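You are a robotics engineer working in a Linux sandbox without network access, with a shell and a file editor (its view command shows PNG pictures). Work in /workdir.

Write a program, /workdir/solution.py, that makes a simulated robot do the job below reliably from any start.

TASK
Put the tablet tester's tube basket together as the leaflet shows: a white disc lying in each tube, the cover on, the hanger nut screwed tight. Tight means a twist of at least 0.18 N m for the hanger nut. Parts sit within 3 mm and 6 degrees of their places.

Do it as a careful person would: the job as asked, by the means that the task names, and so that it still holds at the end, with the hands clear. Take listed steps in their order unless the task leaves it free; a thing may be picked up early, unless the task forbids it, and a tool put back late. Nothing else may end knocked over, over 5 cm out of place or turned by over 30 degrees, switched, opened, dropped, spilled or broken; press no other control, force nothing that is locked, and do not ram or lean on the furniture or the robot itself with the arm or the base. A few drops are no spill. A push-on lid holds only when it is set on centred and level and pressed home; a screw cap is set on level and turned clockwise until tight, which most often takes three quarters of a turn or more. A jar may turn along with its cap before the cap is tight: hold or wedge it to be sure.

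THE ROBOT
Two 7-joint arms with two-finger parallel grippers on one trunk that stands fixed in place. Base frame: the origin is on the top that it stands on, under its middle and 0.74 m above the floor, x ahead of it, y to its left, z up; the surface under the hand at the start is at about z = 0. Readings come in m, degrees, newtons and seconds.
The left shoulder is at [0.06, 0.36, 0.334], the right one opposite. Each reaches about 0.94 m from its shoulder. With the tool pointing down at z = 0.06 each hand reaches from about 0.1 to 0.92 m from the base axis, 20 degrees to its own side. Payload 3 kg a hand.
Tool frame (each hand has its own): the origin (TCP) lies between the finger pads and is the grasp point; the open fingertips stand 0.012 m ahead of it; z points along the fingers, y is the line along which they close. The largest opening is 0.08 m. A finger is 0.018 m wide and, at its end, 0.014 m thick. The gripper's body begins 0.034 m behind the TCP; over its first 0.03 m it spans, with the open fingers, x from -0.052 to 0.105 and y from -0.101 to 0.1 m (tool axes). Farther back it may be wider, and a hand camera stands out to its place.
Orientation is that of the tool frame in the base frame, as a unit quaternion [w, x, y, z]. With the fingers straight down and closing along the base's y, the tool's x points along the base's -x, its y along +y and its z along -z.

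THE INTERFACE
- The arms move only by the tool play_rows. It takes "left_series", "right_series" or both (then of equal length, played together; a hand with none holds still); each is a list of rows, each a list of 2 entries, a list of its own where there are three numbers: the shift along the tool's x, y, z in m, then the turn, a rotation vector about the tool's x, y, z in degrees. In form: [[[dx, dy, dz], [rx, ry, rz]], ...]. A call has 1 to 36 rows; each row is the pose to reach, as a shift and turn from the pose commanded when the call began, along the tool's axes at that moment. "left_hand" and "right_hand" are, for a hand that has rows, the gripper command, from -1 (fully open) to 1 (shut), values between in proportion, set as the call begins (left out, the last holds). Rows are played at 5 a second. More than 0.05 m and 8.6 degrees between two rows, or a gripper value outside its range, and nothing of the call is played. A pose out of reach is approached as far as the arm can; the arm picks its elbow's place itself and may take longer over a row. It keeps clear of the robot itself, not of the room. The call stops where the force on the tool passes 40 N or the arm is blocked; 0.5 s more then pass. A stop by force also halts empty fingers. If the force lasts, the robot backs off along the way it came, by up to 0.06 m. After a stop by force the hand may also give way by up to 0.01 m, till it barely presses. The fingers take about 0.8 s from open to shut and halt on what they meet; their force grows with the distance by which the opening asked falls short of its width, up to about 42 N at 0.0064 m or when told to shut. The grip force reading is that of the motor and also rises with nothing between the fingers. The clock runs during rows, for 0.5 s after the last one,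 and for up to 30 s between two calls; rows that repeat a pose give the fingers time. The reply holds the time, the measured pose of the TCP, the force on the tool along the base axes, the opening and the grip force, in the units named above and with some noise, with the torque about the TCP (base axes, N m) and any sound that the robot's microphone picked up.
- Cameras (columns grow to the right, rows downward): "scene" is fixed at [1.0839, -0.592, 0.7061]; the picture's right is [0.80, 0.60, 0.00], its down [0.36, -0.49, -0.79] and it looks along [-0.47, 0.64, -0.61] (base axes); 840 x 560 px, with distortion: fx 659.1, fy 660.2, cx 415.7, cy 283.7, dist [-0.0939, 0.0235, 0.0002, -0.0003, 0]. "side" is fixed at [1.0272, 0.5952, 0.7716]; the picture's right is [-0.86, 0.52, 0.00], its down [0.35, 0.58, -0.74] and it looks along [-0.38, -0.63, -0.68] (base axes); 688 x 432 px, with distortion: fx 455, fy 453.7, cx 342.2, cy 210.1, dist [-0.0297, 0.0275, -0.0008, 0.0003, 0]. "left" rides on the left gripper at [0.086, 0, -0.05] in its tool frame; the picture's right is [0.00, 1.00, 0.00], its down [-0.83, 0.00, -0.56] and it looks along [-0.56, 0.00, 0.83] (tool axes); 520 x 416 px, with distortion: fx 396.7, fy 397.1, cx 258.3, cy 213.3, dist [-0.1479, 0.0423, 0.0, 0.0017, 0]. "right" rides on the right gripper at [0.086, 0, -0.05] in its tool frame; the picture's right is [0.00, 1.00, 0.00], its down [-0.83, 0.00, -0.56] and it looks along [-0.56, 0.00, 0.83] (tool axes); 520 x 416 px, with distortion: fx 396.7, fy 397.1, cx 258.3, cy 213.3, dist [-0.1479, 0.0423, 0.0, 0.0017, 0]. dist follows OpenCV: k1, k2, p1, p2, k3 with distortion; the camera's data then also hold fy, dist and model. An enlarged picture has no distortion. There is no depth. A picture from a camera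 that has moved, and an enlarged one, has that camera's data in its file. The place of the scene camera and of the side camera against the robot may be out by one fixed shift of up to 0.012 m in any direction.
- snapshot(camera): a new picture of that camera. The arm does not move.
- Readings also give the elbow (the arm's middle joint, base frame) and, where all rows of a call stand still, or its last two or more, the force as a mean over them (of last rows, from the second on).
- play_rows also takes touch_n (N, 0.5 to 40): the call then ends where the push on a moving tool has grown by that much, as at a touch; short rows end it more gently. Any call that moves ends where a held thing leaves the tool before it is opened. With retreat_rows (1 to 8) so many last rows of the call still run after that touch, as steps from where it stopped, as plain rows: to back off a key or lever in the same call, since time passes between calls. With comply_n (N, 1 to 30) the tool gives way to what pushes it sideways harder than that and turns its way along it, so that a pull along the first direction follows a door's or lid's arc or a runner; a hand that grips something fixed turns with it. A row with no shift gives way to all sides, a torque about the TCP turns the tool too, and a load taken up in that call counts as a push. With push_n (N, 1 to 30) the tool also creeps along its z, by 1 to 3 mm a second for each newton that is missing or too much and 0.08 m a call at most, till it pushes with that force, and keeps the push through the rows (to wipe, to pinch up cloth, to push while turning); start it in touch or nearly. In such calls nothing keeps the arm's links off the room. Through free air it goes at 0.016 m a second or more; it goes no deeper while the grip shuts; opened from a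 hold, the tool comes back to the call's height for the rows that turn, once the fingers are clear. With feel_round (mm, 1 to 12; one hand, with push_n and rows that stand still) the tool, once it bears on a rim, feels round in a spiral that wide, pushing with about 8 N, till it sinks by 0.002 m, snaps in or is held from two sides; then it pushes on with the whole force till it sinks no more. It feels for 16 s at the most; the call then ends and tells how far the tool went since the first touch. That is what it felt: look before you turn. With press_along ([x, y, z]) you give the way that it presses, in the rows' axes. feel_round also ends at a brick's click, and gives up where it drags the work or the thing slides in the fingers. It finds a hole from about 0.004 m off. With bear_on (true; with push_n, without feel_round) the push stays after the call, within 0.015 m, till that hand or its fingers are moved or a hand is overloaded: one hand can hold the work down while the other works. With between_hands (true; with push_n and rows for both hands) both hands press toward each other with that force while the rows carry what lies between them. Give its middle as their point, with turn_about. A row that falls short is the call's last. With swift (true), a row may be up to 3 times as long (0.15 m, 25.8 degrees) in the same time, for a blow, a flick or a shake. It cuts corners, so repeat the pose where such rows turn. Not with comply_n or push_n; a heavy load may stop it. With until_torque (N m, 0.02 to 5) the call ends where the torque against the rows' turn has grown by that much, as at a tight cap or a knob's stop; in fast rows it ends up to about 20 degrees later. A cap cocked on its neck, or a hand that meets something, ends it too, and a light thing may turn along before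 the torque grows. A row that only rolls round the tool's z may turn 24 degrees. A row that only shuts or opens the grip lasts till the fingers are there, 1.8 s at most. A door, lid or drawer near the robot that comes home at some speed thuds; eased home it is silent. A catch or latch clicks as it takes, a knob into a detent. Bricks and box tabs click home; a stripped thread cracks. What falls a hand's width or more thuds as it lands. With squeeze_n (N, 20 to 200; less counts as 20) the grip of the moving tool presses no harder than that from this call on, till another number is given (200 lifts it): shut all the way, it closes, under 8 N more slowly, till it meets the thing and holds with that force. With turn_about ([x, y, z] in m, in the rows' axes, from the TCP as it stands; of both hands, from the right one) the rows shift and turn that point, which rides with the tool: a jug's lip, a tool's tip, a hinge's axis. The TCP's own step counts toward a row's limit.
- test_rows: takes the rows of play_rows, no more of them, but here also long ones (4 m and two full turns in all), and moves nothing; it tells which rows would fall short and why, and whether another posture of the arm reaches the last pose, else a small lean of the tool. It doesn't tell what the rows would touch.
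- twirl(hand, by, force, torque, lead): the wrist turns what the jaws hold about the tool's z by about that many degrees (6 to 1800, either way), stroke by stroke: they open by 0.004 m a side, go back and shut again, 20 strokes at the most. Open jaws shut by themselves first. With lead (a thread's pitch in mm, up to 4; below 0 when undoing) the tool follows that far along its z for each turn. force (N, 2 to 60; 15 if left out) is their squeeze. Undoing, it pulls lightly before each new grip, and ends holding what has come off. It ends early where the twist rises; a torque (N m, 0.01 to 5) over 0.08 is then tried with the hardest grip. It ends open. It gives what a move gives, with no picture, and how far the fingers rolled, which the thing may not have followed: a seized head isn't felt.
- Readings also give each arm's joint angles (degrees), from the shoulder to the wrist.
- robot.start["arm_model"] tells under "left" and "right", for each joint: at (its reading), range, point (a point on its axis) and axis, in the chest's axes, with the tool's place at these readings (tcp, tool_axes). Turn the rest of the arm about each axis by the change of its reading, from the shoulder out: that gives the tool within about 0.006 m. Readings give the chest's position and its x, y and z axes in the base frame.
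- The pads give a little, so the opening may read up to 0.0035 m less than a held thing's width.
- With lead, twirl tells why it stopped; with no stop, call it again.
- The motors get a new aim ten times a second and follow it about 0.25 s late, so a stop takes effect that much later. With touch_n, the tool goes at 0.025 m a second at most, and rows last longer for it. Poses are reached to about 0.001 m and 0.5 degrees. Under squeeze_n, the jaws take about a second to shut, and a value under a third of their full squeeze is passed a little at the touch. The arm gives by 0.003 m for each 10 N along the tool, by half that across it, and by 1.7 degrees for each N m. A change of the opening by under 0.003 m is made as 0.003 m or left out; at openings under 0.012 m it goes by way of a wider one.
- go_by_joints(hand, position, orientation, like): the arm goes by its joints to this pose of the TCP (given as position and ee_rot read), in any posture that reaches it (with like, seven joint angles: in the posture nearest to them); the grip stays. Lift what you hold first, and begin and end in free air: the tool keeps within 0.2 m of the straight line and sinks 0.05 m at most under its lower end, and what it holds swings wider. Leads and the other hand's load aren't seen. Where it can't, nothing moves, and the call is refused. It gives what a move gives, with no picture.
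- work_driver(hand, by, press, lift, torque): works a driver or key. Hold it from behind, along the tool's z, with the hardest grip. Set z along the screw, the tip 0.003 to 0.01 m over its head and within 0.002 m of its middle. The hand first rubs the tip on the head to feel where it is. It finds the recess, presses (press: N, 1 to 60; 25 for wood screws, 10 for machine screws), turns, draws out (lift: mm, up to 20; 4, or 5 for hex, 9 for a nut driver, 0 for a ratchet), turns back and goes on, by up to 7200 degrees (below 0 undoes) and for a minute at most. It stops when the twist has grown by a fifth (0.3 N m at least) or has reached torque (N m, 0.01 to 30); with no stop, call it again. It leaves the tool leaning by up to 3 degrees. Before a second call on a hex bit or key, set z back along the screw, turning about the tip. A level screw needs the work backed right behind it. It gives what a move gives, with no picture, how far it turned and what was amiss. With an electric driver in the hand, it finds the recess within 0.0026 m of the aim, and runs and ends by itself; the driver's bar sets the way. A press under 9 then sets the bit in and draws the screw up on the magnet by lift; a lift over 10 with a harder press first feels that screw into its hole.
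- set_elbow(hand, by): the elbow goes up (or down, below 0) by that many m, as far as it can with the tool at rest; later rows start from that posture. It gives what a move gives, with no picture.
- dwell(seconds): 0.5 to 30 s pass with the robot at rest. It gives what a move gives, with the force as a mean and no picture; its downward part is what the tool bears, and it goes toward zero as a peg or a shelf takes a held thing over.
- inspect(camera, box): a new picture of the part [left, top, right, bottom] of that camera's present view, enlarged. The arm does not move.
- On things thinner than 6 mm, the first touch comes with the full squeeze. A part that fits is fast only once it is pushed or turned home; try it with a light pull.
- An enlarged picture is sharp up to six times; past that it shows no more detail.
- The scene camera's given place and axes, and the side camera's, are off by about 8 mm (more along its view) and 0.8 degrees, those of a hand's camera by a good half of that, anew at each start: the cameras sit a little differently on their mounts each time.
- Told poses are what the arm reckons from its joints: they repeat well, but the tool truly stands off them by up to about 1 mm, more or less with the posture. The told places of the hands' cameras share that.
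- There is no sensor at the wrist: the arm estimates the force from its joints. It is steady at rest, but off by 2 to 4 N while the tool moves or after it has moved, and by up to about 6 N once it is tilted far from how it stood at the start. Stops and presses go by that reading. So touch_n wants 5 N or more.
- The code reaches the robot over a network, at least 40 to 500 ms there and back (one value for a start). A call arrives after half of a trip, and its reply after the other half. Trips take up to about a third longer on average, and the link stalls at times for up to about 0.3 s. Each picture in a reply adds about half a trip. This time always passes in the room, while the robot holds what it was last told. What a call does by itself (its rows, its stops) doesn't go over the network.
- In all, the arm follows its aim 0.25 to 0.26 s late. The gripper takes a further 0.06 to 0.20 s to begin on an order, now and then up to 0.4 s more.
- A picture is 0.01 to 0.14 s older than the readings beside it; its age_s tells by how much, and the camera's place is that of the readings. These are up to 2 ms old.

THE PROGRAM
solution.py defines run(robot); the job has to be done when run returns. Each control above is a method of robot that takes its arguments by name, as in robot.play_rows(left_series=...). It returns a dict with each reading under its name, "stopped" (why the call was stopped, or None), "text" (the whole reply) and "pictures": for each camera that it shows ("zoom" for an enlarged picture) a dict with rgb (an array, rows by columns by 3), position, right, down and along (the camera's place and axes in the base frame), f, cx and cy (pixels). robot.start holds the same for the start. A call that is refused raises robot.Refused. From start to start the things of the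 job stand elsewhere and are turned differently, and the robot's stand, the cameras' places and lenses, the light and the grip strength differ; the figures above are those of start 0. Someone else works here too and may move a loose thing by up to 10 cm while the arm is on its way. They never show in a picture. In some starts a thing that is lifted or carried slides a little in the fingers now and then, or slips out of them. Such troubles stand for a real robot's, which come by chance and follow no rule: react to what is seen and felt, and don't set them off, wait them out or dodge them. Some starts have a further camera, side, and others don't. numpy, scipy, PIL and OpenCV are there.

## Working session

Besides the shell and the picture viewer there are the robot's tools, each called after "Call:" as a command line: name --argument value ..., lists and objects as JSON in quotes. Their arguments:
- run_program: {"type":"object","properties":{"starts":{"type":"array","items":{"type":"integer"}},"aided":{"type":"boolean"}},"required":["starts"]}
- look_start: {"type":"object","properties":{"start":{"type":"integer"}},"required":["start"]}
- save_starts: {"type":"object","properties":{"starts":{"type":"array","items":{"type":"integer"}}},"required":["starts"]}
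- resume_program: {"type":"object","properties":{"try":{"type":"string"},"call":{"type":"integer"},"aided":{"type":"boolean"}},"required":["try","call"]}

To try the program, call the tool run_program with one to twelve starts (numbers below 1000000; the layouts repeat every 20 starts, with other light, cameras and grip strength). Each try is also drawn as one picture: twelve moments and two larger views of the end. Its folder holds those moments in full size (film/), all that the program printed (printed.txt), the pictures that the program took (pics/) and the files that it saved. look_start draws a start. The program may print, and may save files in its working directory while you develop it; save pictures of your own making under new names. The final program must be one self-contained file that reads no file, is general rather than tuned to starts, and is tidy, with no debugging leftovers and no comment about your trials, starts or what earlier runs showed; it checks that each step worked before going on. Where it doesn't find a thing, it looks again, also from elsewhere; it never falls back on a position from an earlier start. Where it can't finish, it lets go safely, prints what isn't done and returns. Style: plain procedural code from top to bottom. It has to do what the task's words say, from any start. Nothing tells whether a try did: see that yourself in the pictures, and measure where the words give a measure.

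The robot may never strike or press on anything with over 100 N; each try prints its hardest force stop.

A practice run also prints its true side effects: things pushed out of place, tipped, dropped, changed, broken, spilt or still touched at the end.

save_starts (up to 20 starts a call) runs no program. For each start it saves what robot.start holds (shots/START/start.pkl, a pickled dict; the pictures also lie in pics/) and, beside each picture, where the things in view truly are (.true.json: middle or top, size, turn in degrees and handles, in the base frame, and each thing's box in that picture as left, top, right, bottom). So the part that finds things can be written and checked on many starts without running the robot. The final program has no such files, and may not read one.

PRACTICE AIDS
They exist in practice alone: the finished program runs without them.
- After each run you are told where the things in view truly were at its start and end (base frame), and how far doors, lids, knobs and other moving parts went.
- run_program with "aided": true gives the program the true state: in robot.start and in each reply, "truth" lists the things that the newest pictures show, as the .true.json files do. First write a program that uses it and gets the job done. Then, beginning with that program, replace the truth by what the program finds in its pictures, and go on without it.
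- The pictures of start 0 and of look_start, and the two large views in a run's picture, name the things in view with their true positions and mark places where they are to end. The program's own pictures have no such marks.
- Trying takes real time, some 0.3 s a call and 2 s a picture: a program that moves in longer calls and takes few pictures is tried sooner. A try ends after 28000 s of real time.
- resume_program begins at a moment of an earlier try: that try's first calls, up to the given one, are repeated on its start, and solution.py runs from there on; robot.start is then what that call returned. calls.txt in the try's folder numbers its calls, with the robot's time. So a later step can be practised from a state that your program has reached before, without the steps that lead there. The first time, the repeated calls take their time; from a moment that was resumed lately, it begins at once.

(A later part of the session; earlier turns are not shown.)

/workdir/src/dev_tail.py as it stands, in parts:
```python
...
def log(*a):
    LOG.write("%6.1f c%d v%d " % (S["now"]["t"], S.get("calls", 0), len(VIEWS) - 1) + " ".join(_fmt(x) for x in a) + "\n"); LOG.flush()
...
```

Call:
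run_program --starts '[80,81,82,83,84,85,86,87,88,89,93]'

```text
start 80: the program ran to its end; ended at 1529 s after 679 calls; force stops 0; side effects: none; picture: runs/036_start80/film.png
truly, at the start (base frame, m): basket base middle [0.566, -0.021, 0.063], turned 91.0 degrees; basket spacer middle [0.582, -0.109, 0.027], turned -110.0 degrees; basket guide plate middle [0.716, 0.104, 0.019], turned -139.0 degrees; basket tube middle [0.396, -0.332, 0.012], turned -89.0 degrees; basket disc middle [0.635, 0.369, 0.01], turned 1.0 degrees; basket tube middle [0.639, -0.19, 0.048], turned -39.0 degrees; basket disc middle [0.704, -0.039, 0.014], turned -147.0 degrees; basket tube middle [0.457, -0.206, 0.048], turned 75.0 degrees; basket disc middle [0.651, 0.288, 0.014], turned -35.0 degrees; basket tube middle [0.607, -0.322, 0.048], turned 50.0 degrees; basket disc middle [0.563, 0.208, 0.014], turned 15.0 degrees; basket tube middle [0.721, -0.273, 0.048], turned 7.0 degrees; basket disc middle [0.71, 0.226, 0.014], turned 56.0 degrees; basket tube middle [0.708, -0.155, 0.048], turned 109.0 degrees; basket disc middle [0.464, 0.247, 0.014], turned -143.0 degrees; basket cover middle [0.524, 0.1, 0.016], turned 86.0 degrees
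truly, at the end (base frame, m): basket base middle [0.566, -0.012, 0.063], turned 79.0 degrees; basket spacer middle [0.566, -0.011, 0.04], turned -121.0 degrees; basket guide plate middle [0.566, -0.012, 0.068], turned -161.0 degrees; basket tube middle [0.595, -0.002, 0.054], turned -77.0 degrees; basket disc middle [0.595, -0.001, 0.02], turned -51.0 degrees; basket tube middle [0.543, 0.008, 0.054], turned -41.0 degrees; basket disc middle [0.59, -0.032, 0.02], turned -157.0 degrees; basket tube middle [0.537, -0.022, 0.054], turned 93.0 degrees; basket disc middle [0.543, 0.008, 0.02], turned -65.0 degrees; basket tube middle [0.572, 0.019, 0.054], turned 47.0 degrees; basket disc middle [0.56, -0.043, 0.02], turned -12.0 degrees; basket tube middle [0.59, -0.032, 0.054], turned -79.0 degrees; basket disc middle [0.537, -0.022, 0.02], turned 45.0 degrees; basket tube middle [0.56, -0.043, 0.054], turned -144.0 degrees; basket disc middle [0.571, 0.019, 0.02], turned 176.0 degrees; basket cover middle [0.566, -0.012, 0.1], turned 71.0 degrees
At the tube: the right arm was stopped on its way.
At the disc: the left arm was stopped on its way.
At the cover: the cover is no longer where it was.
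The basket is together and its nut is tight.

start 81: the program ran to its end; ended at 1311 s after 673 calls; force stops 0; side effects: none; picture: runs/036_start81/film.png
truly, at the start (base frame, m): basket base middle [0.504, 0.013, 0.063], turned 158.0 degrees; basket spacer middle [0.597, -0.021, 0.027], turned 61.0 degrees; basket guide plate middle [0.684, 0.157, 0.018], turned 159.0 degrees; basket tube middle [0.408, -0.268, 0.048], turned 97.0 degrees; basket disc middle [0.544, 0.222, 0.014], turned 160.0 degrees; basket tube middle [0.518, -0.211, 0.048], turned 36.0 degrees; basket disc middle [0.588, 0.2, 0.014], turned -152.0 degrees; basket tube middle [0.716, 0.029, 0.012], turned -87.0 degrees; basket disc middle [0.558, 0.145, 0.014], turned -17.0 degrees; basket tube middle [0.473, -0.398, 0.039], turned -148.0 degrees; basket disc middle [0.468, 0.293, 0.014], turned 34.0 degrees; basket tube middle [0.465, -0.173, 0.048], turned -143.0 degrees; basket disc middle [0.668, 0.368, 0.014], turned 47.0 degrees; basket tube middle [0.336, -0.081, 0.013], turned 92.0 degrees; basket disc middle [0.581, 0.411, 0.01], turned 129.0 degrees; basket cover middle [0.412, 0.158, 0.016], turned 135.0 degrees
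truly, at the end (base frame, m): basket base middle [0.503, 0.017, 0.063], turned 155.0 degrees; basket spacer middle [0.503, 0.017, 0.04], turned 54.0 degrees; basket guide plate middle [0.503, 0.017, 0.068], turned 154.0 degrees; basket tube middle [0.475, 0.03, 0.054], turned 11.0 degrees; basket disc middle [0.478, 0.0, 0.02], turned 148.0 degrees; basket tube middle [0.501, 0.048, 0.054], turned 55.0 degrees; basket disc middle [0.506, -0.014, 0.02], turned -179.0 degrees; basket tube middle [0.531, 0.004, 0.054], turned 10.0 degrees; basket disc middle [0.475, 0.031, 0.02], turned -18.0 degrees; basket tube middle [0.477, 0.0, 0.054], turned -144.0 degrees; basket disc middle [0.501, 0.048, 0.02], turned 38.0 degrees; basket tube middle [0.529, 0.035, 0.054], turned -138.0 degrees; basket disc middle [0.529, 0.034, 0.02], turned 38.0 degrees; basket tube middle [0.506, -0.014, 0.054], turned 40.0 degrees; basket cover middle [0.503, 0.017, 0.1], turned 123.0 degrees; hanger nut middle [0.503, 0.017, 0.129], turned -54.0 degrees
At the nut: the nut is no longer where it was.
The basket is together and its nut is tight.

start 82: the program ran to its end; ended at 1250 s after 680 calls; force stops 0; side effects: none; picture: runs/036_start82/film.png
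truly, at the start (base frame, m): basket base middle [0.601, 0.09, 0.063], turned 179.0 degrees; basket spacer middle [0.569, 0.0, 0.027], turned -83.0 degrees; basket guide plate middle [0.736, 0.179, 0.017], turned -123.0 degrees; basket tube middle [0.706, -0.285, 0.048], turned -28.0 degrees; basket disc middle [0.453, 0.288, 0.014], turned -120.0 degrees; basket tube middle [0.716, -0.029, 0.048], turned -106.0 degrees; basket disc middle [0.551, 0.349, 0.014], turned -90.0 degrees; basket tube middle [0.47, -0.155, 0.048], turned 60.0 degrees; basket disc middle [0.718, 0.047, 0.014], turned -4.0 degrees; basket tube middle [0.486, -0.246, 0.048], turned 11.0 degrees; basket disc middle [0.462, 0.371, 0.014], turned -35.0 degrees; basket tube middle [0.404, -0.037, 0.012], turned -104.0 degrees; basket disc middle [0.699, 0.4, 0.014], turned -65.0 degrees; basket tube middle [0.699, -0.175, 0.048], turned 68.0 degrees; basket disc middle [0.67, 0.464, 0.01], turned -180.0 degrees; basket cover middle [0.591, 0.264, 0.016], turned -74.0 degrees
truly, at the end (base frame, m): basket base middle [0.609, 0.084, 0.063], turned 158.0 degrees; basket spacer middle [0.609, 0.084, 0.04], turned -105.0 degrees; basket guide plate middle [0.609, 0.084, 0.068], turned -82.0 degrees; basket tube middle [0.613, 0.053, 0.054], turned -95.0 degrees; basket disc middle [0.604, 0.114, 0.02], turned -147.0 degrees; basket tube middle [0.58, 0.096, 0.054], turned 157.0 degrees; basket disc middle [0.584, 0.064, 0.02], turned -113.0 degrees; basket tube middle [0.605, 0.114, 0.054], turned 146.0 degrees; basket disc middle [0.614, 0.053, 0.02], turned -26.0 degrees; basket tube middle [0.634, 0.103, 0.054], turned 20.0 degrees; basket disc middle [0.634, 0.103, 0.02], turned -57.0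 degrees; basket tube middle [0.638, 0.073, 0.054], turned 48.0 degrees; basket disc middle [0.58, 0.095, 0.02], turned -56.0 degrees; basket tube middle [0.584, 0.065, 0.054], turned 46.0 degrees; basket disc middle [0.637, 0.073, 0.02], turned 119.0 degrees; basket cover middle [0.609, 0.084, 0.1], turned -112.0 degrees
The basket is together and its nut is tight.

start 83: the program ran to its end; ended at 1467 s after 716 calls; force stops 0; side effects: none; picture: runs/036_start83/film.png
truly, at the start (base frame, m): basket base middle [0.672, -0.025, 0.063], turned 41.0 degrees; basket spacer middle [0.541, -0.081, 0.027], turned -100.0 degrees; basket guide plate middle [0.64, 0.11, 0.019], turned 90.0 degrees; basket tube middle [0.681, -0.286, 0.048], turned 152.0 degrees; basket disc middle [0.721, 0.075, 0.014], turned 92.0 degrees; basket tube middle [0.491, -0.166, 0.048], turned 78.0 degrees; basket disc middle [0.504, 0.14, 0.014], turned -31.0 degrees; basket tube middle [0.607, -0.268, 0.048], turned -138.0 degrees; basket disc middle [0.44, 0.2, 0.01], turned 134.0 degrees; basket tube middle [0.646, -0.402, 0.048], turned -30.0 degrees; basket disc middle [0.702, 0.196, 0.014], turned 98.0 degrees; basket tube middle [0.471, 0.068, 0.048], turned -69.0 degrees; basket disc middle [0.426, -0.062, 0.005], turned 59.0 degrees; basket tube middle [0.705, -0.169, 0.048], turned -66.0 degrees; basket disc middle [0.49, 0.25, 0.014], turned -152.0 degrees; basket cover middle [0.583, 0.35, 0.016], turned 152.0 degrees
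truly, at the end (base frame, m): basket base middle [0.676, -0.022, 0.063], turned 22.0 degrees; basket spacer middle [0.676, -0.023, 0.04], turned -124.0 degrees; basket guide plate middle [0.676, -0.023, 0.068], turned 22.0 degrees; basket tube middle [0.651, -0.004, 0.054], turned 100.0 degrees; basket disc middle [0.647, -0.034, 0.02], turned 97.0 degrees; basket tube middle [0.705, -0.011, 0.054], turned 53.0 degrees; basket disc middle [0.68, 0.008, 0.02], turned -33.0 degrees; basket tube middle [0.68, 0.008, 0.054], turned -41.0 degrees; basket disc middle [0.701, -0.041, 0.02], turned 68.0 degrees; basket tube middle [0.701, -0.041, 0.054], turned -23.0 degrees; basket disc middle [0.651, -0.003, 0.02], turned 54.0 degrees; basket tube middle [0.671, -0.053, 0.054], turned -62.0 degrees; basket disc middle [0.671, -0.053, 0.02], turned -10.0 degrees; basket tube middle [0.647, -0.034, 0.054], turned -28.0 degrees; basket disc middle [0.705, -0.011, 0.02], turned 170.0 degrees; basket cover middle [0.676, -0.023, 0.1], turned 134.0 degrees
At the disc: the disc is no longer where it was.
The basket is together and its nut is tight.

start 84: the program ran to its end; ended at 1298 s after 729 calls; force stops 0; side effects: none; picture: runs/036_start84/film.png
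truly, at the start (base frame, m): basket base middle [0.576, 0.028, 0.063], turned 89.0 degrees; basket spacer middle [0.585, -0.053, 0.027], turned -47.0 degrees; basket guide plate middle [0.45, 0.047, 0.018], turned 92.0 degrees; basket tube middle [0.495, -0.259, 0.048], turned -32.0 degrees; basket disc middle [0.577, 0.366, 0.014], turned 154.0 degrees; basket tube middle [0.416, -0.043, 0.013], turned 89.0 degrees; basket disc middle [0.485, 0.125, 0.014], turned -32.0 degrees; basket tube middle [0.62, -0.101, 0.048], turned 133.0 degrees; basket disc middle [0.462, 0.252, 0.014], turned -15.0 degrees; basket tube middle [0.634, -0.302, 0.048], turned -31.0 degrees; basket disc middle [0.632, 0.253, 0.014], turned -88.0 degrees; basket tube middle [0.404, -0.225, 0.012], turned 90.0 degrees; basket disc middle [0.509, 0.365, 0.014], turned 118.0 degrees; basket tube middle [0.695, -0.156, 0.048], turned 7.0 degrees; basket disc middle [0.659, 0.31, 0.014], turned 28.0 degrees; basket cover middle [0.544, 0.225, 0.016], turned 8.0 degrees
truly, at the end (base frame, m): basket base middle [0.591, 0.022, 0.063], turned 52.0 degrees; basket spacer middle [0.591, 0.022, 0.04], turned -85.0 degrees; basket guide plate middle [0.591, 0.022, 0.068], turned 52.0 degrees; basket tube middle [0.61, 0.047, 0.054], turned -68.0 degrees; basket disc middle [0.603, -0.006, 0.02], turned 119.0 degrees; basket tube middle [0.603, -0.007, 0.054], turned 172.0 degrees; basket disc middle [0.58, 0.051, 0.02], turned -56.0 degrees; basket tube middle [0.579, 0.051, 0.054], turned 5.0 degrees; basket disc middle [0.611, 0.047, 0.02], turned -70.0 degrees; basket tube middle [0.56, 0.026, 0.054], turned -24.0 degrees; basket disc middle [0.561, 0.027, 0.02], turned -121.0 degrees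; basket tube middle [0.622, 0.018, 0.054], turned -147.0 degrees; basket disc middle [0.623, 0.019, 0.02], turned 78.0 degrees; basket tube middle [0.572, -0.002, 0.054], turned -16.0 degrees; basket disc middle [0.573, -0.002, 0.02], turned 0.0 degrees; basket cover middle [0.591, 0.022, 0.1], turned -29.0 degrees
The basket is together and its nut is tight.

start 85: the program ran to its end; ended at 1039 s after 561 calls; force stops 0; side effects: none; picture: runs/036_start85/film.png
truly, at the start (base frame, m): basket base middle [0.579, -0.011, 0.063], turned 7.0 degrees; basket spacer middle [0.656, 0.009, 0.027], turned -165.0 degrees; basket guide plate middle [0.684, 0.175, 0.019], turned 138.0 degrees; basket tube middle [0.703, -0.26, 0.048], turned 16.0 degrees; basket disc middle [0.598, 0.356, 0.014], turned -90.0 degrees; basket tube middle [0.664, -0.116, 0.048], turned 90.0 degrees; basket disc middle [0.646, 0.08, 0.014], turned -53.0 degrees; basket tube middle [0.461, -0.031, 0.048], turned -18.0 degrees; basket disc middle [0.72, 0.3, 0.014], turned 145.0 degrees; basket tube middle [0.462, -0.32, 0.048], turned 98.0 degrees; basket disc middle [0.63, 0.27, 0.014], turned -87.0 degrees; basket tube middle [0.564, -0.106, 0.048], turned -63.0 degrees; basket disc middle [0.503, 0.082, 0.014], turned 101.0 degrees; basket tube middle [0.704, 0.043, 0.048], turned -136.0 degrees; basket disc middle [0.488, 0.38, 0.014], turned -146.0 degrees; basket cover middle [0.464, 0.267, 0.016], turned 67.0 degrees
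truly, at the end (base frame, m): basket base middle [0.584, -0.002, 0.063], turned 0.0 degrees; basket spacer middle [0.584, -0.002, 0.04], turned -148.0 degrees; basket guide plate middle [0.584, -0.002, 0.068], turned 120.0 degrees; basket tube middle [0.6, -0.029, 0.054], turned 47.0 degrees; basket disc middle [0.599, 0.024, 0.02], turned -85.0 degrees; basket tube middle [0.599, 0.025, 0.054], turned 151.0 degrees; basket disc middle [0.568, 0.024, 0.02], turned -38.0 degrees; basket tube middle [0.615, -0.002, 0.054], turned -48.0 degrees; basket disc middle [0.569, -0.029, 0.02], turned 147.0 degrees; basket tube middle [0.569, -0.029, 0.054], turned 173.0 degrees; basket disc middle [0.614, -0.002, 0.02], turned -71.0 degrees; basket tube middle [0.568, 0.024, 0.054], turned -108.0 degrees; basket disc middle [0.6, -0.029, 0.02], turned 87.0 degrees; basket tube middle [0.553, -0.002, 0.054], turned 164.0 degrees; basket disc middle [0.553, -0.003, 0.02], turned -175.0 degrees; basket cover middle [0.584, -0.002, 0.1], turned 52.0 degrees
The basket is together and its nut is tight.

start 86: the program ran to its end; ended at 1512 s after 756 calls; force stops 0; side effects: none; picture: runs/036_start86/film.png
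truly, at the start (base frame, m): basket base middle [0.57, 0.071, 0.063], turned 91.0 degrees; basket spacer middle [0.591, -0.035, 0.027], turned 76.0 degrees; basket guide plate middle [0.731, 0.126, 0.019], turned -57.0 degrees; basket tube middle [0.729, -0.352, 0.013], turned -177.0 degrees; basket disc middle [0.67, 0.413, 0.014], turned 131.0 degrees; basket tube middle [0.713, -0.041, 0.048], turned 88.0 degrees; basket disc middle [0.556, 0.44, 0.014], turned -117.0 degrees; basket tube middle [0.711, -0.103, 0.048], turned -109.0 degrees; basket disc middle [0.65, 0.241, 0.014], turned 46.0 degrees; basket tube middle [0.507, -0.191, 0.048], turned -56.0 degrees; basket disc middle [0.44, 0.327, 0.01], turned 39.0 degrees; basket tube middle [0.469, -0.095, 0.048], turned 72.0 degrees; basket disc middle [0.517, 0.341, 0.014], turned 40.0 degrees; basket tube middle [0.55, 0.186, 0.048], turned 17.0 degrees; basket disc middle [0.718, 0.241, 0.014], turned -15.0 degrees; basket cover middle [0.45, 0.097, 0.016], turned -95.0 degrees
truly, at the end (base frame, m): basket base middle [0.573, 0.069, 0.063], turned 78.0 degrees; basket spacer middle [0.573, 0.069, 0.04], turned 65.0 degrees; basket guide plate middle [0.573, 0.069, 0.068], turned -42.0 degrees; basket tube middle [0.603, 0.078, 0.054], turned -136.0 degrees; basket disc middle [0.544, 0.059, 0.02], turned 107.0 degrees; basket tube middle [0.596, 0.048, 0.054], turned -13.0 degrees; basket disc middle [0.567, 0.038, 0.02], turned -127.0 degrees; basket tube middle [0.567, 0.038, 0.054], turned -30.0 degrees; basket disc middle [0.58, 0.098, 0.02], turned 29.0 degrees; basket tube middle [0.58, 0.099, 0.054], turned -53.0 degrees; basket disc middle [0.603, 0.078, 0.02], turned 2.0 degrees;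 basket tube middle [0.55, 0.089, 0.054], turned 45.0 degrees; basket disc middle [0.55, 0.089, 0.02], turned 14.0 degrees; basket tube middle [0.544, 0.059, 0.054], turned -70.0 degrees; basket disc middle [0.596, 0.048, 0.02], turned -43.0 degrees; basket cover middle [0.573, 0.069, 0.1], turned -106.0 degrees
At the plate: the left arm was stopped on its way.
At the nut: the right arm was stopped on its way.
At the nut: the right arm was stopped on its way.
The basket is together and its nut is tight.

start 87: the program ran to its end; ended at 1083 s after 599 calls; force stops 0; side effects: none; picture: runs/036_start87/film.png
truly, at the start (base frame, m): basket base middle [0.565, 0.031, 0.063], turned 91.0 degrees; basket spacer middle [0.66, 0.054, 0.027], turned 72.0 degrees; basket guide plate middle [0.721, 0.187, 0.019], turned 76.0 degrees; basket tube middle [0.488, -0.258, 0.048], turned 28.0 degrees; basket disc middle [0.713, 0.386, 0.014], turned -124.0 degrees; basket tube middle [0.727, -0.221, 0.048], turned 165.0 degrees; basket disc middle [0.539, 0.13, 0.014], turned -127.0 degrees; basket tube middle [0.573, -0.223, 0.048], turned 175.0 degrees; basket disc middle [0.666, 0.3, 0.014], turned 173.0 degrees; basket tube middle [0.652, -0.315, 0.048], turned 43.0 degrees; basket disc middle [0.505, 0.201, 0.014], turned -175.0 degrees; basket tube middle [0.697, -0.091, 0.048], turned -98.0 degrees; basket disc middle [0.438, 0.065, 0.01], turned -137.0 degrees; basket tube middle [0.709, -0.161, 0.048], turned -61.0 degrees; basket disc middle [0.668, 0.402, 0.014], turned -96.0 degrees; basket cover middle [0.548, 0.413, 0.016], turned 114.0 degrees
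truly, at the end (base frame, m): basket base middle [0.576, 0.03, 0.063], turned 69.0 degrees; basket spacer middle [0.576, 0.03, 0.04], turned 61.0 degrees; basket guide plate middle [0.576, 0.03, 0.068], turned 69.0 degrees; basket tube middle [0.556, 0.054, 0.054], turned 6.0 degrees; basket disc middle [0.546, 0.025, 0.02], turned -145.0 degrees; basket tube middle [0.607, 0.035, 0.054], turned 175.0 degrees; basket disc middle [0.607, 0.035, 0.02], turned -162.0 degrees; basket tube middle [0.587, 0.058, 0.054], turned 155.0 degrees; basket disc middle [0.565, 0.001, 0.02], turned 127.0 degrees; basket tube middle [0.546, 0.025, 0.054], turned 67.0 degrees; basket disc middle [0.596, 0.006, 0.02], turned -169.0 degrees; basket tube middle [0.565, 0.001, 0.054], turned -104.0 degrees; basket disc middle [0.556, 0.054, 0.02], turned -76.0 degrees; basket tube middle [0.596, 0.006, 0.054], turned -112.0 degrees; basket disc middle [0.587, 0.059, 0.02], turned -153.0 degrees; basket cover middle [0.577, 0.029, 0.1], turned 93.0 degrees
The basket is together and its nut is tight.

start 88: the program ran to its end; ended at 1693 s after 786 calls; force stops 0; side effects: none; picture: runs/036_start88/film.png
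truly, at the start (base frame, m): basket base middle [0.568, -0.029, 0.063], turned 90.0 degrees; basket spacer middle [0.649, -0.073, 0.027], turned -109.0 degrees; basket guide plate middle [0.548, 0.102, 0.019], turned -173.0 degrees; basket tube middle [0.624, -0.383, 0.048], turned -95.0 degrees; basket disc middle [0.461, 0.218, 0.014], turned 16.0 degrees; basket tube middle [0.691, 0.028, 0.048], turned -78.0 degrees; basket disc middle [0.715, 0.238, 0.014], turned 85.0 degrees; basket tube middle [0.485, -0.263, 0.048], turned -124.0 degrees; basket disc middle [0.482, -0.047, 0.014], turned 91.0 degrees; basket tube middle [0.676, -0.448, 0.012], turned 0.0 degrees; basket disc middle [0.512, 0.267, 0.014], turned 91.0 degrees; basket tube middle [0.703, -0.142, 0.048], turned 177.0 degrees; basket disc middle [0.45, 0.171, 0.014], turned -99.0 degrees; basket tube middle [0.505, -0.213, 0.048], turned -18.0 degrees; basket disc middle [0.574, 0.223, 0.014], turned 40.0 degrees; basket cover middle [0.599, 0.361, 0.015], turned 39.0 degrees
truly, at the end (base frame, m): basket base middle [0.564, -0.013, 0.063], turned 69.0 degrees; basket spacer middle [0.564, -0.013, 0.04], turned -103.0 degrees; basket guide plate middle [0.563, -0.013, 0.068], turned -171.0 degrees; basket tube middle [0.583, -0.037, 0.054], turned -141.0 degrees; basket disc middle [0.544, 0.01, 0.02], turned -17.0 degrees; basket tube middle [0.574, 0.016, 0.054], turned -98.0 degrees; basket disc middle [0.594, -0.008, 0.02], turned 64.0 degrees; basket tube middle [0.533, -0.018, 0.054], turned -100.0 degrees; basket disc middle [0.533, -0.018, 0.02], turned 172.0 degrees; basket tube middle [0.594, -0.008, 0.054], turned -148.0 degrees; basket disc middle [0.552, -0.043, 0.02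], turned 31.0 degrees; basket tube middle [0.552, -0.043, 0.054], turned 171.0 degrees; basket disc middle [0.575, 0.015, 0.02], turned -121.0 degrees; basket tube middle [0.544, 0.011, 0.054], turned -38.0 degrees; basket disc middle [0.583, -0.038, 0.02], turned 49.0 degrees; basket cover middle [0.564, -0.013, 0.1], turned 16.0 degrees
At the tube: the right arm was stopped on its way.
At the tube: the right arm was stopped on its way.
At the nut: the right arm was stopped on its way.
The basket is together and its nut is tight.

start 89: the program ran to its end; ended at 1395 s after 667 calls; force stops 0; side effects: none; picture: runs/036_start89/film.png
truly, at the start (base frame, m): basket base middle [0.555, -0.02, 0.063], turned 88.0 degrees; basket spacer middle [0.632, -0.067, 0.027], turned 153.0 degrees; basket guide plate middle [0.725, 0.056, 0.018], turned -141.0 degrees; basket tube middle [0.56, -0.321, 0.048], turned 179.0 degrees; basket disc middle [0.463, 0.061, 0.014], turned 138.0 degrees; basket tube middle [0.458, -0.065, 0.048], turned 87.0 degrees; basket disc middle [0.47, 0.254, 0.014], turned 52.0 degrees; basket tube middle [0.651, -0.235, 0.048], turned 60.0 degrees; basket disc middle [0.5, 0.309, 0.014], turned -89.0 degrees; basket tube middle [0.613, -0.398, 0.048], turned 16.0 degrees; basket disc middle [0.737, 0.313, 0.01], turned 88.0 degrees; basket tube middle [0.701, -0.05, 0.048], turned -98.0 degrees; basket disc middle [0.588, 0.324, 0.014], turned 13.0 degrees; basket tube middle [0.478, -0.185, 0.048], turned -93.0 degrees; basket disc middle [0.437, 0.022, 0.014], turned 104.0 degrees; basket cover middle [0.576, 0.116, 0.016], turned -154.0 degrees
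truly, at the end (base frame, m): basket base middle [0.544, -0.004, 0.063], turned 64.0 degrees; basket spacer middle [0.544, -0.004, 0.04], turned 109.0 degrees; basket guide plate middle [0.544, -0.004, 0.068], turned -176.0 degrees; basket tube middle [0.526, 0.022, 0.054], turned 78.0 degrees; basket disc middle [0.513, -0.007, 0.02], turned 71.0 degrees; basket tube middle [0.513, -0.006, 0.054], turned 75.0 degrees; basket disc middle [0.557, 0.024, 0.02], turned 23.0 degrees; basket tube middle [0.557, 0.024, 0.054], turned 64.0 degrees; basket disc middle [0.531, -0.032, 0.02], turned -102.0 degrees; basket tube middle [0.561, -0.029, 0.054], turned -39.0 degrees; basket disc middle [0.574, -0.001, 0.02], turned -161.0 degrees; basket tube middle [0.575, -0.001, 0.054], turned -110.0 degrees; basket disc middle [0.562, -0.029, 0.02], turned -28.0 degrees; basket tube middle [0.53, -0.031, 0.054], turned -104.0 degrees; basket disc middle [0.526, 0.022, 0.02], turned -4.0 degrees; basket cover middle [0.544, -0.003, 0.1], turned 180.0 degrees
At the disc: the left arm was stopped on its way.
The basket is together and its nut is tight.

start 93: the program ran to its end; ended at 1290 s after 628 calls; force stops 0; side effects: none; picture: runs/036_start93/film.png
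truly, at the start (base frame, m): basket base middle [0.604, -0.049, 0.063], turned 83.0 degrees; basket spacer middle [0.513, -0.112, 0.027], turned 149.0 degrees; basket guide plate middle [0.579, 0.102, 0.019], turned 93.0 degrees; basket tube middle [0.655, -0.382, 0.048], turned 64.0 degrees; basket disc middle [0.43, 0.005, 0.014], turned -172.0 degrees; basket tube middle [0.438, -0.27, 0.048], turned -125.0 degrees; basket disc middle [0.651, 0.312, 0.014], turned -136.0 degrees; basket tube middle [0.646, -0.27, 0.048], turned -112.0 degrees; basket disc middle [0.575, 0.176, 0.014], turned -161.0 degrees; basket tube middle [0.475, -0.353, 0.048], turned 126.0 degrees; basket disc middle [0.437, 0.264, 0.014], turned 74.0 degrees; basket tube middle [0.358, -0.134, 0.02], turned 80.0 degrees; basket disc middle [0.654, 0.181, 0.014], turned -108.0 degrees; basket tube middle [0.411, -0.044, 0.048], turned 127.0 degrees; basket disc middle [0.583, 0.293, 0.014], turned 75.0 degrees; basket cover middle [0.435, 0.113, 0.016], turned -37.0 degrees
truly, at the end (base frame, m): basket base middle [0.613, -0.042, 0.063], turned 58.0 degrees; basket spacer middle [0.613, -0.043, 0.04], turned 127.0 degrees; basket guide plate middle [0.613, -0.042, 0.068], turned 58.0 degrees; basket tube middle [0.628, -0.07, 0.054], turned 2.0 degrees; basket disc middle [0.599, -0.015, 0.02], turned 154.0 degrees; basket tube middle [0.63, -0.016, 0.054], turned -127.0 degrees; basket disc middle [0.582, -0.042, 0.02], turned -171.0 degrees; basket tube middle [0.597, -0.068, 0.054], turned -114.0 degrees; basket disc middle [0.644, -0.044, 0.02], turned -179.0 degrees; basket tube middle [0.599, -0.015, 0.054], turned 18.0 degrees; basket disc middle [0.63, -0.017, 0.02],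 turned 59.0 degrees; basket tube middle [0.644, -0.043, 0.054], turned -103.0 degrees; basket disc middle [0.627, -0.07, 0.02], turned -143.0 degrees; basket tube middle [0.582, -0.041, 0.054], turned 94.0 degrees; basket disc middle [0.597, -0.069, 0.02], turned 28.0 degrees; basket cover middle [0.613, -0.042, 0.1], turned -70.0 degrees
At the disc: the disc can't be made out in the fingers.
The basket is together and its nut is tight.
```

```bash
cd /workdir; for s in 80 81 82 83 84 85 86 87 88 89 93; do echo "== $s"; grep -E " stroke | lag |nut on post" runs/036_start$s/log.txt | tail -7 | cut -c8-170 | awk '{ if ($3=="stroke") print "  stroke stop",$4,"turned",$5,"F",$12,$13,$14,"tq",$15,"open",$16; else if ($3=="lag") print "  lag",$4,$5; else print "  rise",$11,"ring",$13,"base",$15}' | paste -s -d' ' | cut -c1-420; done
```

```text
== 80
  lag -8.07 False   stroke stop True turned 134.96 F [-2.60 -3.50 2.70] tq 0.01 open 24.80   rise -0.26 ring 158.09 base 93.91   lag 19.95 False   stroke stop False turned 71.23 F [-5.80 -3.90 26.40] tq 0.18 open 24.80   rise -0.47 ring 145.85 base 79.15   lag 59.41 True
== 81
  lag 11.19 False   stroke stop True turned 129.61 F [1.80 0.40 3.00] tq -0.20 open 24.70   rise -0.93 ring 110.05 base 35.45   lag -4.04 False   stroke stop False turned 71.37 F [-1.80 4.50 25.50] tq 0.40 open 25.40   rise -0.94 ring 87.39 base 34.11   lag 49.48 True
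== 82
  lag 5.13 False   stroke stop True turned 129.35 F [1.10 -0.40 1.40] tq 0.06 open 25.20   rise -0.08 ring 12.19 base 52.31   lag 3.30 False   stroke stop False turned 71.17 F [3.40 0.60 26.40] tq 0.37 open 25.20   rise -0.15 ring 152.44 base 38.06   lag 32.26 True
== 83
  lag 2.99 False   stroke stop True turned 106.01 F [-4.00 -1.30 1.80] tq 0.06 open 25.20   rise -0.05 ring 77.75 base 42.25   lag -12.31 False   stroke stop False turned 71.29 F [7.00 5.00 21.70] tq 0.41 open 24.90   rise -0.05 ring 49.72 base 22.28   lag 43.99 True
== 84
  lag 17.77 True   stroke stop True turned 11.37 F [-2.00 -0.20 0.60] tq 0.05 open 24.80   rise -0.20 ring 95.15 base 53.35   lag 10.39 False   stroke stop False turned 71.74 F [-2.60 2.40 25.60] tq 0.11 open 24.80   rise -0.23 ring 95.21 base 51.79   lag 72.27 True
== 85
  lag 4.52 False   stroke stop True turned 179.77 F [-0.20 0.20 1.20] tq 0.14 open 24.80   rise 0.41 ring 176.26 base 3.74   lag 30.46 False   stroke stop False turned 70.92 F [-4.80 -7.80 27.50] tq 0.56 open 25.10   rise -0.07 ring 163.23 base 0.27   lag 58.71 True
== 86
  lag 7.27 False   stroke stop True turned 176.63 F [-0.60 0.20 1.60] tq 0.13 open 25.00   rise -0.09 ring 36.19 base 82.31   lag 20.88 False   stroke stop False turned 71.06 F [-3.50 0.30 26.50] tq 0.47 open 25.20   rise -0.35 ring 29.47 base 78.53   lag 65.17 True
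== 87
  lag 3.29 False   stroke stop True turned 163.09 F [-0.20 1.70 0.00] tq -0.05 open 24.80   rise -0.25 ring 132.24 base 77.76   lag 16.04 False   stroke stop False turned 71.13 F [-1.80 3.30 27.60] tq 0.24 open 25.50   rise -0.16 ring 130.19 base 69.31   lag 69.55 True
== 88
  lag -8.69 False   stroke stop True turned 141.66 F [-1.90 -2.60 2.50] tq 0.08 open 24.80   rise -0.23 ring 157.44 base 87.06   lag 13.02 False   stroke stop False turned 71.11 F [-10.00 -7.70 29.40] tq 0.28 open 24.90   rise -0.26 ring 155.36 base 69.64   lag 69.79 True
== 89
  lag -2.82 False   stroke stop False turned 215.58 F [1.90 -5.80 19.90] tq 0.16 open 25.50   rise -0.20 ring 163.23 base 82.77   lag 73.09 False   stroke stop False turned 71.19 F [-10.40 -8.00 30.20] tq 0.15 open 24.80   rise 0.01 ring 160.87 base 64.13   lag 69.55 True
== 93
  lag 11.68 False   stroke stop True turned 138.65 F [-2.50 -2.70 1.50] tq 0.05 open 24.90   rise -0.33 ring 33.04 base 80.96   lag -5.40 False   stroke stop False turned 70.99 F [2.40 0.50 27.00] tq 0.45 open 25.50   rise -0.38 ring 24.81 base 57.69   lag 63.74 True
```

```bash
cd /workdir && python3 - <<'EOF'
import glob,re
for f in sorted(glob.glob('runs/036_start*/log.txt'))+sorted(glob.glob('runs/035_start*/log.txt')):
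    out=[]
    for l in open(f):
        w=l.replace('[',' ').replace(']',' ').split()
        if len(w)>4 and w[3]=='stroke': out.append(('%s%.2f'%('S' if w[4]=='True' else '',float(w[15]))) + ('(L)' if 70<float(w[5])<72.5 and float(w[14])>18 else ''))
    print(f[5:16],' '.join(out))
EOF
grep -E " stroke | lag |nut on post" runs/036_start84/log.txt | tail -16 | cut -c1-200; cat src/dev_tail.py; sed -n 1,400p src/40_arm.py | grep -n "def play" -A32
```

```text
036_start80 0.00 0.05 -0.05 -0.11 -0.04 0.11 0.08 -0.02 0.07 -0.01 S0.01 0.18(L)
036_start81 -0.02 -0.23 -0.23 -0.12 -0.24 -0.04 -0.08 -0.03 -0.10 -0.05 S-0.20 0.40(L)
036_start82 0.01 -0.06 -0.02 -0.04 0.04 0.08 0.07 -0.07 -0.04 -0.14 S0.06 0.37(L)
036_start83 0.15 0.03 0.06 -0.07 0.22 0.18 0.04 0.21 0.01 0.08 S0.06 0.41(L)
036_start84 0.13 -0.04 0.01 -0.08 -0.09 0.02 -0.05 0.07 -0.08 -0.02 S-0.03 0.33(L) S0.05 0.11(L)
036_start85 0.11 -0.01 0.20 0.18 0.08 0.18 0.10 0.00 0.11 0.02 S0.14 0.56(L)
036_start86 0.03 0.12 0.11 0.09 0.05 0.12 -0.06 0.01 -0.01 0.04 S0.13 0.47(L)
036_start87 0.05 -0.18 -0.23 -0.18 -0.08 -0.12 -0.18 -0.23 -0.06 0.11 S-0.05 0.24(L)
036_start88 -0.10 -0.02 -0.11 -0.03 -0.09 -0.18 0.03 -0.06 -0.02 -0.05 S0.08 0.28(L)
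036_start89 -0.04 -0.04 -0.17 -0.01 -0.11 -0.21 -0.22 -0.16 -0.07 -0.08 0.16 0.15(L)
036_start93 0.18 -0.04 0.02 -0.04 0.00 0.00 0.09 0.03 0.13 0.07 S0.05 0.45(L)
035_start70 -0.04 -0.07 -0.21 -0.17 -0.18 -0.16 -0.16 -0.26 -0.14 -0.06 S0.09 0.23(L)
035_start71 0.22 -0.09 -0.13 -0.10 -0.16 -0.07 -0.25 -0.13 -0.02 -0.05 S0.05 0.27(L)
035_start72 -0.07 -0.08 0.05 -0.02 0.05 0.11 0.02 -0.02 0.12 -0.04 S0.10 0.44(L)
035_start73 
035_start74 0.08 -0.07 -0.20 0.04 -0.07 0.00 0.04 0.14 -0.16 -0.03 S-0.04 0.34(L)
035_start75 0.12 0.07 0.03 0.01 0.12 0.06 0.12 0.09 0.16 0.03 S0.12 0.74(L)
035_start76 0.02 -0.06 -0.01 0.00 -0.05 0.00 0.08 -0.08 -0.06 -0.02 S-0.01 0.21(L)
035_start77 0.00 -0.09 -0.09 -0.09 -0.16 S-0.13 -0.16 S-0.01 0.01 -0.25 -0.09 0.14 S-0.16 0.36(L)
035_start78 -0.07 -0.13 -0.16 -0.10 -0.14 -0.16 -0.03 -0.10 -0.03 -0.10 S-0.06 0.16(L)
035_start79 -0.13 -0.17 -0.13 S0.00 0.02 -0.27 -0.15 -0.20 -0.14 -0.18 -0.19 S0.03 0.23(L)
1197.5 c676 v217 lag 2.16 False
1212.5 c680 v217 stroke False 215.64 [584.96 24.54 118.55] [587.80 24.10 117.42] [0.80 2.00 19.50] -0.02 24.80
1222.6 c685 v218 nut on post 0.79 [586.28 23.58 107.40] rise 0.01 ring 92.18 base 66.82  []
1222.6 c685 v218 lag -4.70 False
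1234.8 c689 v218 stroke True 125.05 [586.63 23.44 117.95] [589.50 23.10 117.32] [0.00 -1.30 0.60] -0.03 24.80
1241.6 c693 v219 nut on post 0.94 [589.45 22.72 107.20] rise -0.21 ring 150.23 base 64.27  []
1241.6 c693 v219 lag 3.10 False
1249.5 c697 v219 stroke False 70.88 [590.00 23.06 117.52] [593.60 22.00 117.12] [1.30 1.70 27.00] 0.33 25.20
1257.9 c703 v220 nut on post 0.87 [589.37 22.86 107.12] rise -0.14 ring 96.14 base 58.36  []
1257.9 c703 v220 lag 17.77 True
1264.6 c707 v220 stroke True 11.37 [590.00 22.61 117.72] [592.00 22.20 117.32] [-2.00 -0.20 0.60] 0.05 24.80
1268.2 c711 v221 nut on post 0.87 [592.18 22.04 107.12] rise -0.20 ring 95.15 base 53.35  []
1268.2 c711 v221 lag 10.39 False
1276.4 c715 v221 stroke False 71.74 [592.46 21.96 116.48] [595.10 20.10 117.42] [-2.60 2.40 25.60] 0.11 24.80
1283.0 c720 v222 nut on post 0.82 [591.67 22.07 106.95] rise -0.23 ring 95.21 base 51.79  []
1283.0 c720 v222 lag 72.27 True


# ---- development aids
import pickle, traceback, time
LOG = open("log.txt", "w")
VIEWS = []
def _fmt(a):
    if isinstance(a, (float, np.floating)): return "%.2f" % a
    if isinstance(a, (np.ndarray, list, tuple)): return "[" + " ".join(_fmt(x) for x in a) + "]"
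    return str(a)
def log(*a):
    LOG.write("%6.1f c%d v%d " % (S["now"]["t"], S.get("calls", 0), len(VIEWS) - 1) + " ".join(_fmt(x) for x in a) + "\n"); LOG.flush()
CHECKPOINTS = {}
def checkpoint():
    CHECKPOINTS[S.get("calls", 0)] = pickle.dumps({k: v for k, v in S.items() if k not in ("robot", "dev found", "survey", "whole view", "now")} | {"now": {k: v for k, v in S["now"].items() if k != "pictures"}})
    log("CHECKPOINT", S.get("calls", 0), "fitted", len(S["fitted"]))
def restore(robot, run, call):
    d = pickle.load(open("/workdir/runs/%s/data.pkl" % run, "rb"))
    S.clear(); S.update(pickle.loads(d["checkpoints"][call])); S["robot"] = robot; S["whole view"] = d["state"]["whole view"]
def keep(view):
    d = {k: v for k, v in view.items() if k != "rgb"}
    d["png"] = cv2.imencode(".png", view["rgb"])[1].tobytes(); d["truth"] = S.get("dev truth"); d["read"] = {k: v for k, v in S["now"].items() if k.startswith(view["hand"])}; d["t"] = S["now"]["t"]; d["fits"] = []; d["call"] = S.get("calls", 0)
    view["number"] = len(VIEWS); VIEWS.append(d)
    return view
def against(kind, pose):
    """offset of the nearest true part from an estimate, mm"""
    T = [t for t in (S.get("dev truth") or []) if t["name"].endswith(kind)]
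    if not T: return ""
    m = carry(pose, [0, 0, MODELS[kind]["height"] / 2]); t = min(T, key=lambda t: norm(m - t["centre"]))
    return "true-est " + _fmt((t["centre"] - m) * 1e3) + " true tilt %s" % t["tilt"]
_fit = fit
def fit(model, pose, views, reach, prior, screens=(), finest=0.35 * MM):
    out = _fit(model, pose, views, reach, prior, screens, finest)
    name = next((k for k, m in MODELS.items() if m is model), model)
    if "layers" not in views[0]:
        for v in views:
            if "number" in v: VIEWS[v["number"]]["fits"].append(dict(model=name, start=pose, pose=out[0], support=out[1], reach=reach, prior=prior, screens=list(screens), finest=finest, views=[w["number"] for w in views]))
    return out
class _Counting:
    def __init__(self, robot): self._r = robot; self.start = robot.start; self.Refused = robot.Refused
    def __getattr__(self, name):
        f = getattr(self._r, name)
        def call(**k):
            r = f(**k); S["calls"] = S.get("calls", 0) + 1
            if r.get("truth") is not None: S["dev truth"] = r["truth"]
            if name not in ("snapshot", "inspect"):
                extra = [l for l in r["text"].split("\n") if not l.startswith(("t:", "stops so far", "left_", "right_", "chest", "left joints allow", "right joints allow"))]
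                if extra: log("   reply", name, " / ".join(extra)[:600])
            return r
        return call
_run = run
def run(robot):
    t0 = time.process_time()
    try: _run(_Counting(robot))
    except Exception: print(traceback.format_exc()[-250:]); log(traceback.format_exc())
    finally:
        log("cpu", time.process_time() - t0)
        pickle.dump(dict(views=VIEWS, checkpoints=CHECKPOINTS, truth=robot.start.get("truth"), state={k: v for k, v in S.items() if k not in ("robot", "now", "dev found", "survey")}), open("data.pkl", "wb"))
174:def play(hand, poses, **options):
175-    """Play tool poses as rows. Gives the reason for a stop, or None.
176-    Rows count from the commanded pose, which isn't told, and the tool comes to rest a little off it each time. So the
177-    commanded pose is reckoned along, and drawn part of the way towards each reading. An arm that lags is given time."""
178-    while poses:
179-        count = len(poses) if len(poses) <= 36 else 28
180-        steps = [invert(S["aim"][hand]) @ pose for pose in poses[:count]]
181-        rows = [[step[:3, 3].tolist(), Rotation.from_matrix(step[:3, :3]).as_rotvec(degrees=True).tolist()]
182-                for step in steps]
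183-        stopped = note(S["robot"].play_rows(**{hand + "_series": rows}, **options))["stopped"]
184-        last = poses[count - 1]
185-        if not (stopped or "push_n" in options or stands_at(hand, last)):
186-            log("settling", difference(S["tool"][hand], last) * [1e3, 1e3, 1e3, 57.3, 57.3, 57.3])  # dev
187-            stopped = note(S["robot"].play_rows(**{hand + "_series": [[[0, 0, 0], [0, 0, 0]]] * 5}))["stopped"]
188-        arrived = not stopped and stands_at(hand, last)
189-        S["aim"][hand] = nudged(last, 0.35 * difference(S["tool"][hand], last)) if arrived else S["tool"][hand]
190-        if stopped:
191-            log("stopped", hand, stopped[:130], S["now"][hand + "_ft_force"])  # dev
192-            return stopped
193-        poses = poses[count:]
194-    return None
195-
196-
197-def move(hand, *tools, pace=1.0, **options):
198-    """Go through these tool poses in straight lines, and come to rest at the last."""
199-    poses, start = [], S["aim"][hand]
200-    for tool in tools:
201-        poses += path_between(hand, start, tool, pace) + [tool]
202-        start = tool
203-    stopped = play(hand, poses, **options)
204-    miss = difference(S["tool"][hand], tools[-1])
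205-    if stopped or norm(miss[:3]) > 6 * MM or norm(miss[3:]) > 0.05:
206-        log("MISS", miss * [1e3, 1e3, 1e3, 57.3, 57.3, 57.3], S["now"][hand + "_joint angles"])  # dev
```

```bash
cd /workdir && grep CHECKPOINT runs/036_start80/log.txt | tail -2; grep -E " stroke |nut on post" runs/036_start80/log.txt | tail -7 | cut -c1-150; sed -n 150,173p src/40_arm.py; sed -n 207,263p src/40_arm.py; cat build.py; sed -n 660,680p runs/036_start80/calls.txt | cut -c1-150
```

```text
1149.4 c540 v193 CHECKPOINT 540 fitted 15
1202.3 c567 v201 CHECKPOINT 567 fitted 16
1417.2 c644 v210 nut on post 0.89 [568.22 -18.38 107.58] rise 0.66 ring 137.12 base 92.38  []
1430.6 c648 v210 stroke False 215.95 [568.10 -18.53 118.26] [568.90 -18.00 117.46] [-5.30 -2.10 18.70] -0.01 24.80
1443.6 c653 v211 nut on post 0.97 [567.44 -17.77 107.13] rise 0.01 ring 93.09 base 92.91  []
1457.4 c657 v211 stroke True 134.96 [567.60 -17.96 117.36] [567.40 -16.80 117.06] [-2.60 -3.50 2.70] 0.01 24.80
1465.4 c661 v212 nut on post 0.94 [567.45 -17.05 106.97] rise -0.26 ring 158.09 base 93.91  []
1475.5 c665 v212 stroke False 71.23 [567.63 -16.68 117.36] [568.50 -15.70 117.06] [-5.80 -3.90 26.40] 0.18 24.80
1483.3 c670 v213 nut on post 0.95 [565.90 -11.55 106.68] rise -0.47 ring 145.85 base 79.15  []
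    count = int(max(1, np.ceil(max(norm(end[:3, 3] - start[:3, 3]) / 0.032, norm(b - a) / 6.0) / pace)))
    shares = np.linspace(0.0, 1.0, count + 1)[1:]
    shares = 0.45 * shares + 0.55 * shares ** 2 * (3 - 2 * shares)
    return [frame(start[:3, 3] + s * (end[:3, 3] - start[:3, 3]), posture(*(a + s * (b - a)))) for s in shares]


def note(reading):
    """Keep a reply's readings."""
    S["now"] = reading
    for hand in HANDS:
        w, x, y, z = reading[hand + "_ee_rot"]
        S["tool"][hand] = frame(reading[hand + "_position"] + S["sag"][hand] * UP, Rotation.from_quat([x, y, z, w]).as_matrix())
    return reading


def opening_of(hand):
    return float(S["now"][hand + "_grip_width"])


def stands_at(hand, tool):
    miss = difference(S["tool"][hand], tool)
    return norm(miss[:3]) < 2.5 * MM and norm(miss[3:]) < 0.02


        raise Trouble(f"the {hand} arm {'was stopped' if stopped else 'fell short'} on its way")


def lower(hand, tool, force=7.0):
    """Go slowly to a tool pose below, but no farther than the first touch. Gives how much higher the tool stays."""
    play(hand, path_between(hand, S["aim"][hand], tool, 0.3) + [tool], touch_n=force)
    return S["tool"][hand][2, 3] - tool[2, 3]


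def set_fingers(hand, opening, **options):
    command = float(np.clip(1.0 - opening / 0.04, -1.0, 1.0))
    play(hand, [S["aim"][hand]] * 2, **{hand + "_hand": command}, **options)


def moving_points(hand):
    """Points on the hand and on what it holds, in its tool frame. Empty fingers may open or shut on the way."""
    held = S["held"][hand]
    points = [hand_points(opening)[0][::3] for opening in ([opening_of(hand)] if held else [0.02, 0.05, 0.08])]
    return np.concatenate(points + ([carry(held["in hand"], part_points(held["kind"]))] if held else []))


def lifted(hand, tool, height):
    """The tool pose, raised until nothing of the hand or its load is lower than the height."""
    return shifted(tool, max(0.0, height - carry(tool, moving_points(hand))[:, 2].min()) * UP)


def route(hand, end):
    """Waypoints to a tool pose that lead up, across in free air and down, or None."""
    start, points = S["aim"][hand], moving_points(hand)
    for height, via_x in ((TRAVEL, None), (TRAVEL + 0.02, 0.53), (TRAVEL + 0.06, None), (0.24, 0.53), (0.32, 0.56)):
        up, over = lifted(hand, start, height), lifted(hand, end, height)
        ways = [up, over]
        if via_x:
            yaw, y = (angles_of(hand, up)[0] + angles_of(hand, over)[0]) / 2, (up[1, 3] + over[1, 3]) / 2
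            ways.insert(1, lifted(hand, frame([via_x, y, 0.0], posture(yaw)), height))
        across = [pose for a, b in zip(ways, ways[1:]) for pose in path_between(hand, a, b)]
        if (all(room_at(carry(pose, points), obstacles()).min() > 12 * MM for pose in across)
                and all(arm_fits(hand, pose) for pose in across[::-2])):
            ways = [start] + ways + [end]
            return [b for a, b in zip(ways, ways[1:]) if norm(difference(a, b)) > 1e-4] or [end]
    return None


def park(hand):
    """Take a hand out to its own side, clear of the work."""
    if S["tool"][hand][1, 3] * SIDE[hand] < 0.56 or S["tool"][hand][2, 3] < 0.28:
        travel(hand, frame([0.40, 0.60 * SIDE[hand], 0.32], posture(0.0)), alone=False)


def travel(hand, end, alone=True, **options):
    """Go to a tool pose by way of free air, with the other hand out of the way."""
    if alone:
        park(HANDS[hand == "left"])
    ways = route(hand, end)
    if ways is None:
        raise Trouble(f"the {hand} arm has no clear way")
    move(hand, *ways, pace=1.0 if S["held"][hand] is None else 0.8, **options)
"""python3 build.py [final]: joins src/NN_*.py into solution.py"""
import glob,re,sys
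src=''.join(open(f).read() for f in sorted(glob.glob('src/[0-9]*.py')))
if 'final' in sys.argv:
    src=''.join(l for l in src.splitlines(True) if not l.rstrip().endswith('# dev'))
    src=re.sub(r'return keep\((.*)\)\n',r'return \1\n',src)
else:
    src+=open('src/dev_tail.py').read()
    for f in sys.argv[1:]: src+='\n'+open(f).read()
compile(src,'solution.py','exec'); open('solution.py','w').write(src); print(len(src.splitlines()),'lines')
660 1465.4 s play_rows
661 1465.8 s inspect
662 1468.8 s play_rows
663 1470.4 s play_rows
664 1472.3 s play_rows
665 1475.5 s play_rows
666 1477.0 s play_rows
667 1478.5 s play_rows
668 1480.2 s play_rows
669 1483.3 s play_rows
670 1483.7 s inspect
671 1510.7 s dwell
672 1512.0 s play_rows
673 1513.4 s dwell
674 1514.7 s play_rows
675 1516.1 s dwell
676 1517.4 s play_rows
677 1518.8 s dwell
678 1520.2 s play_rows
679 1528.3 s play_rows
```

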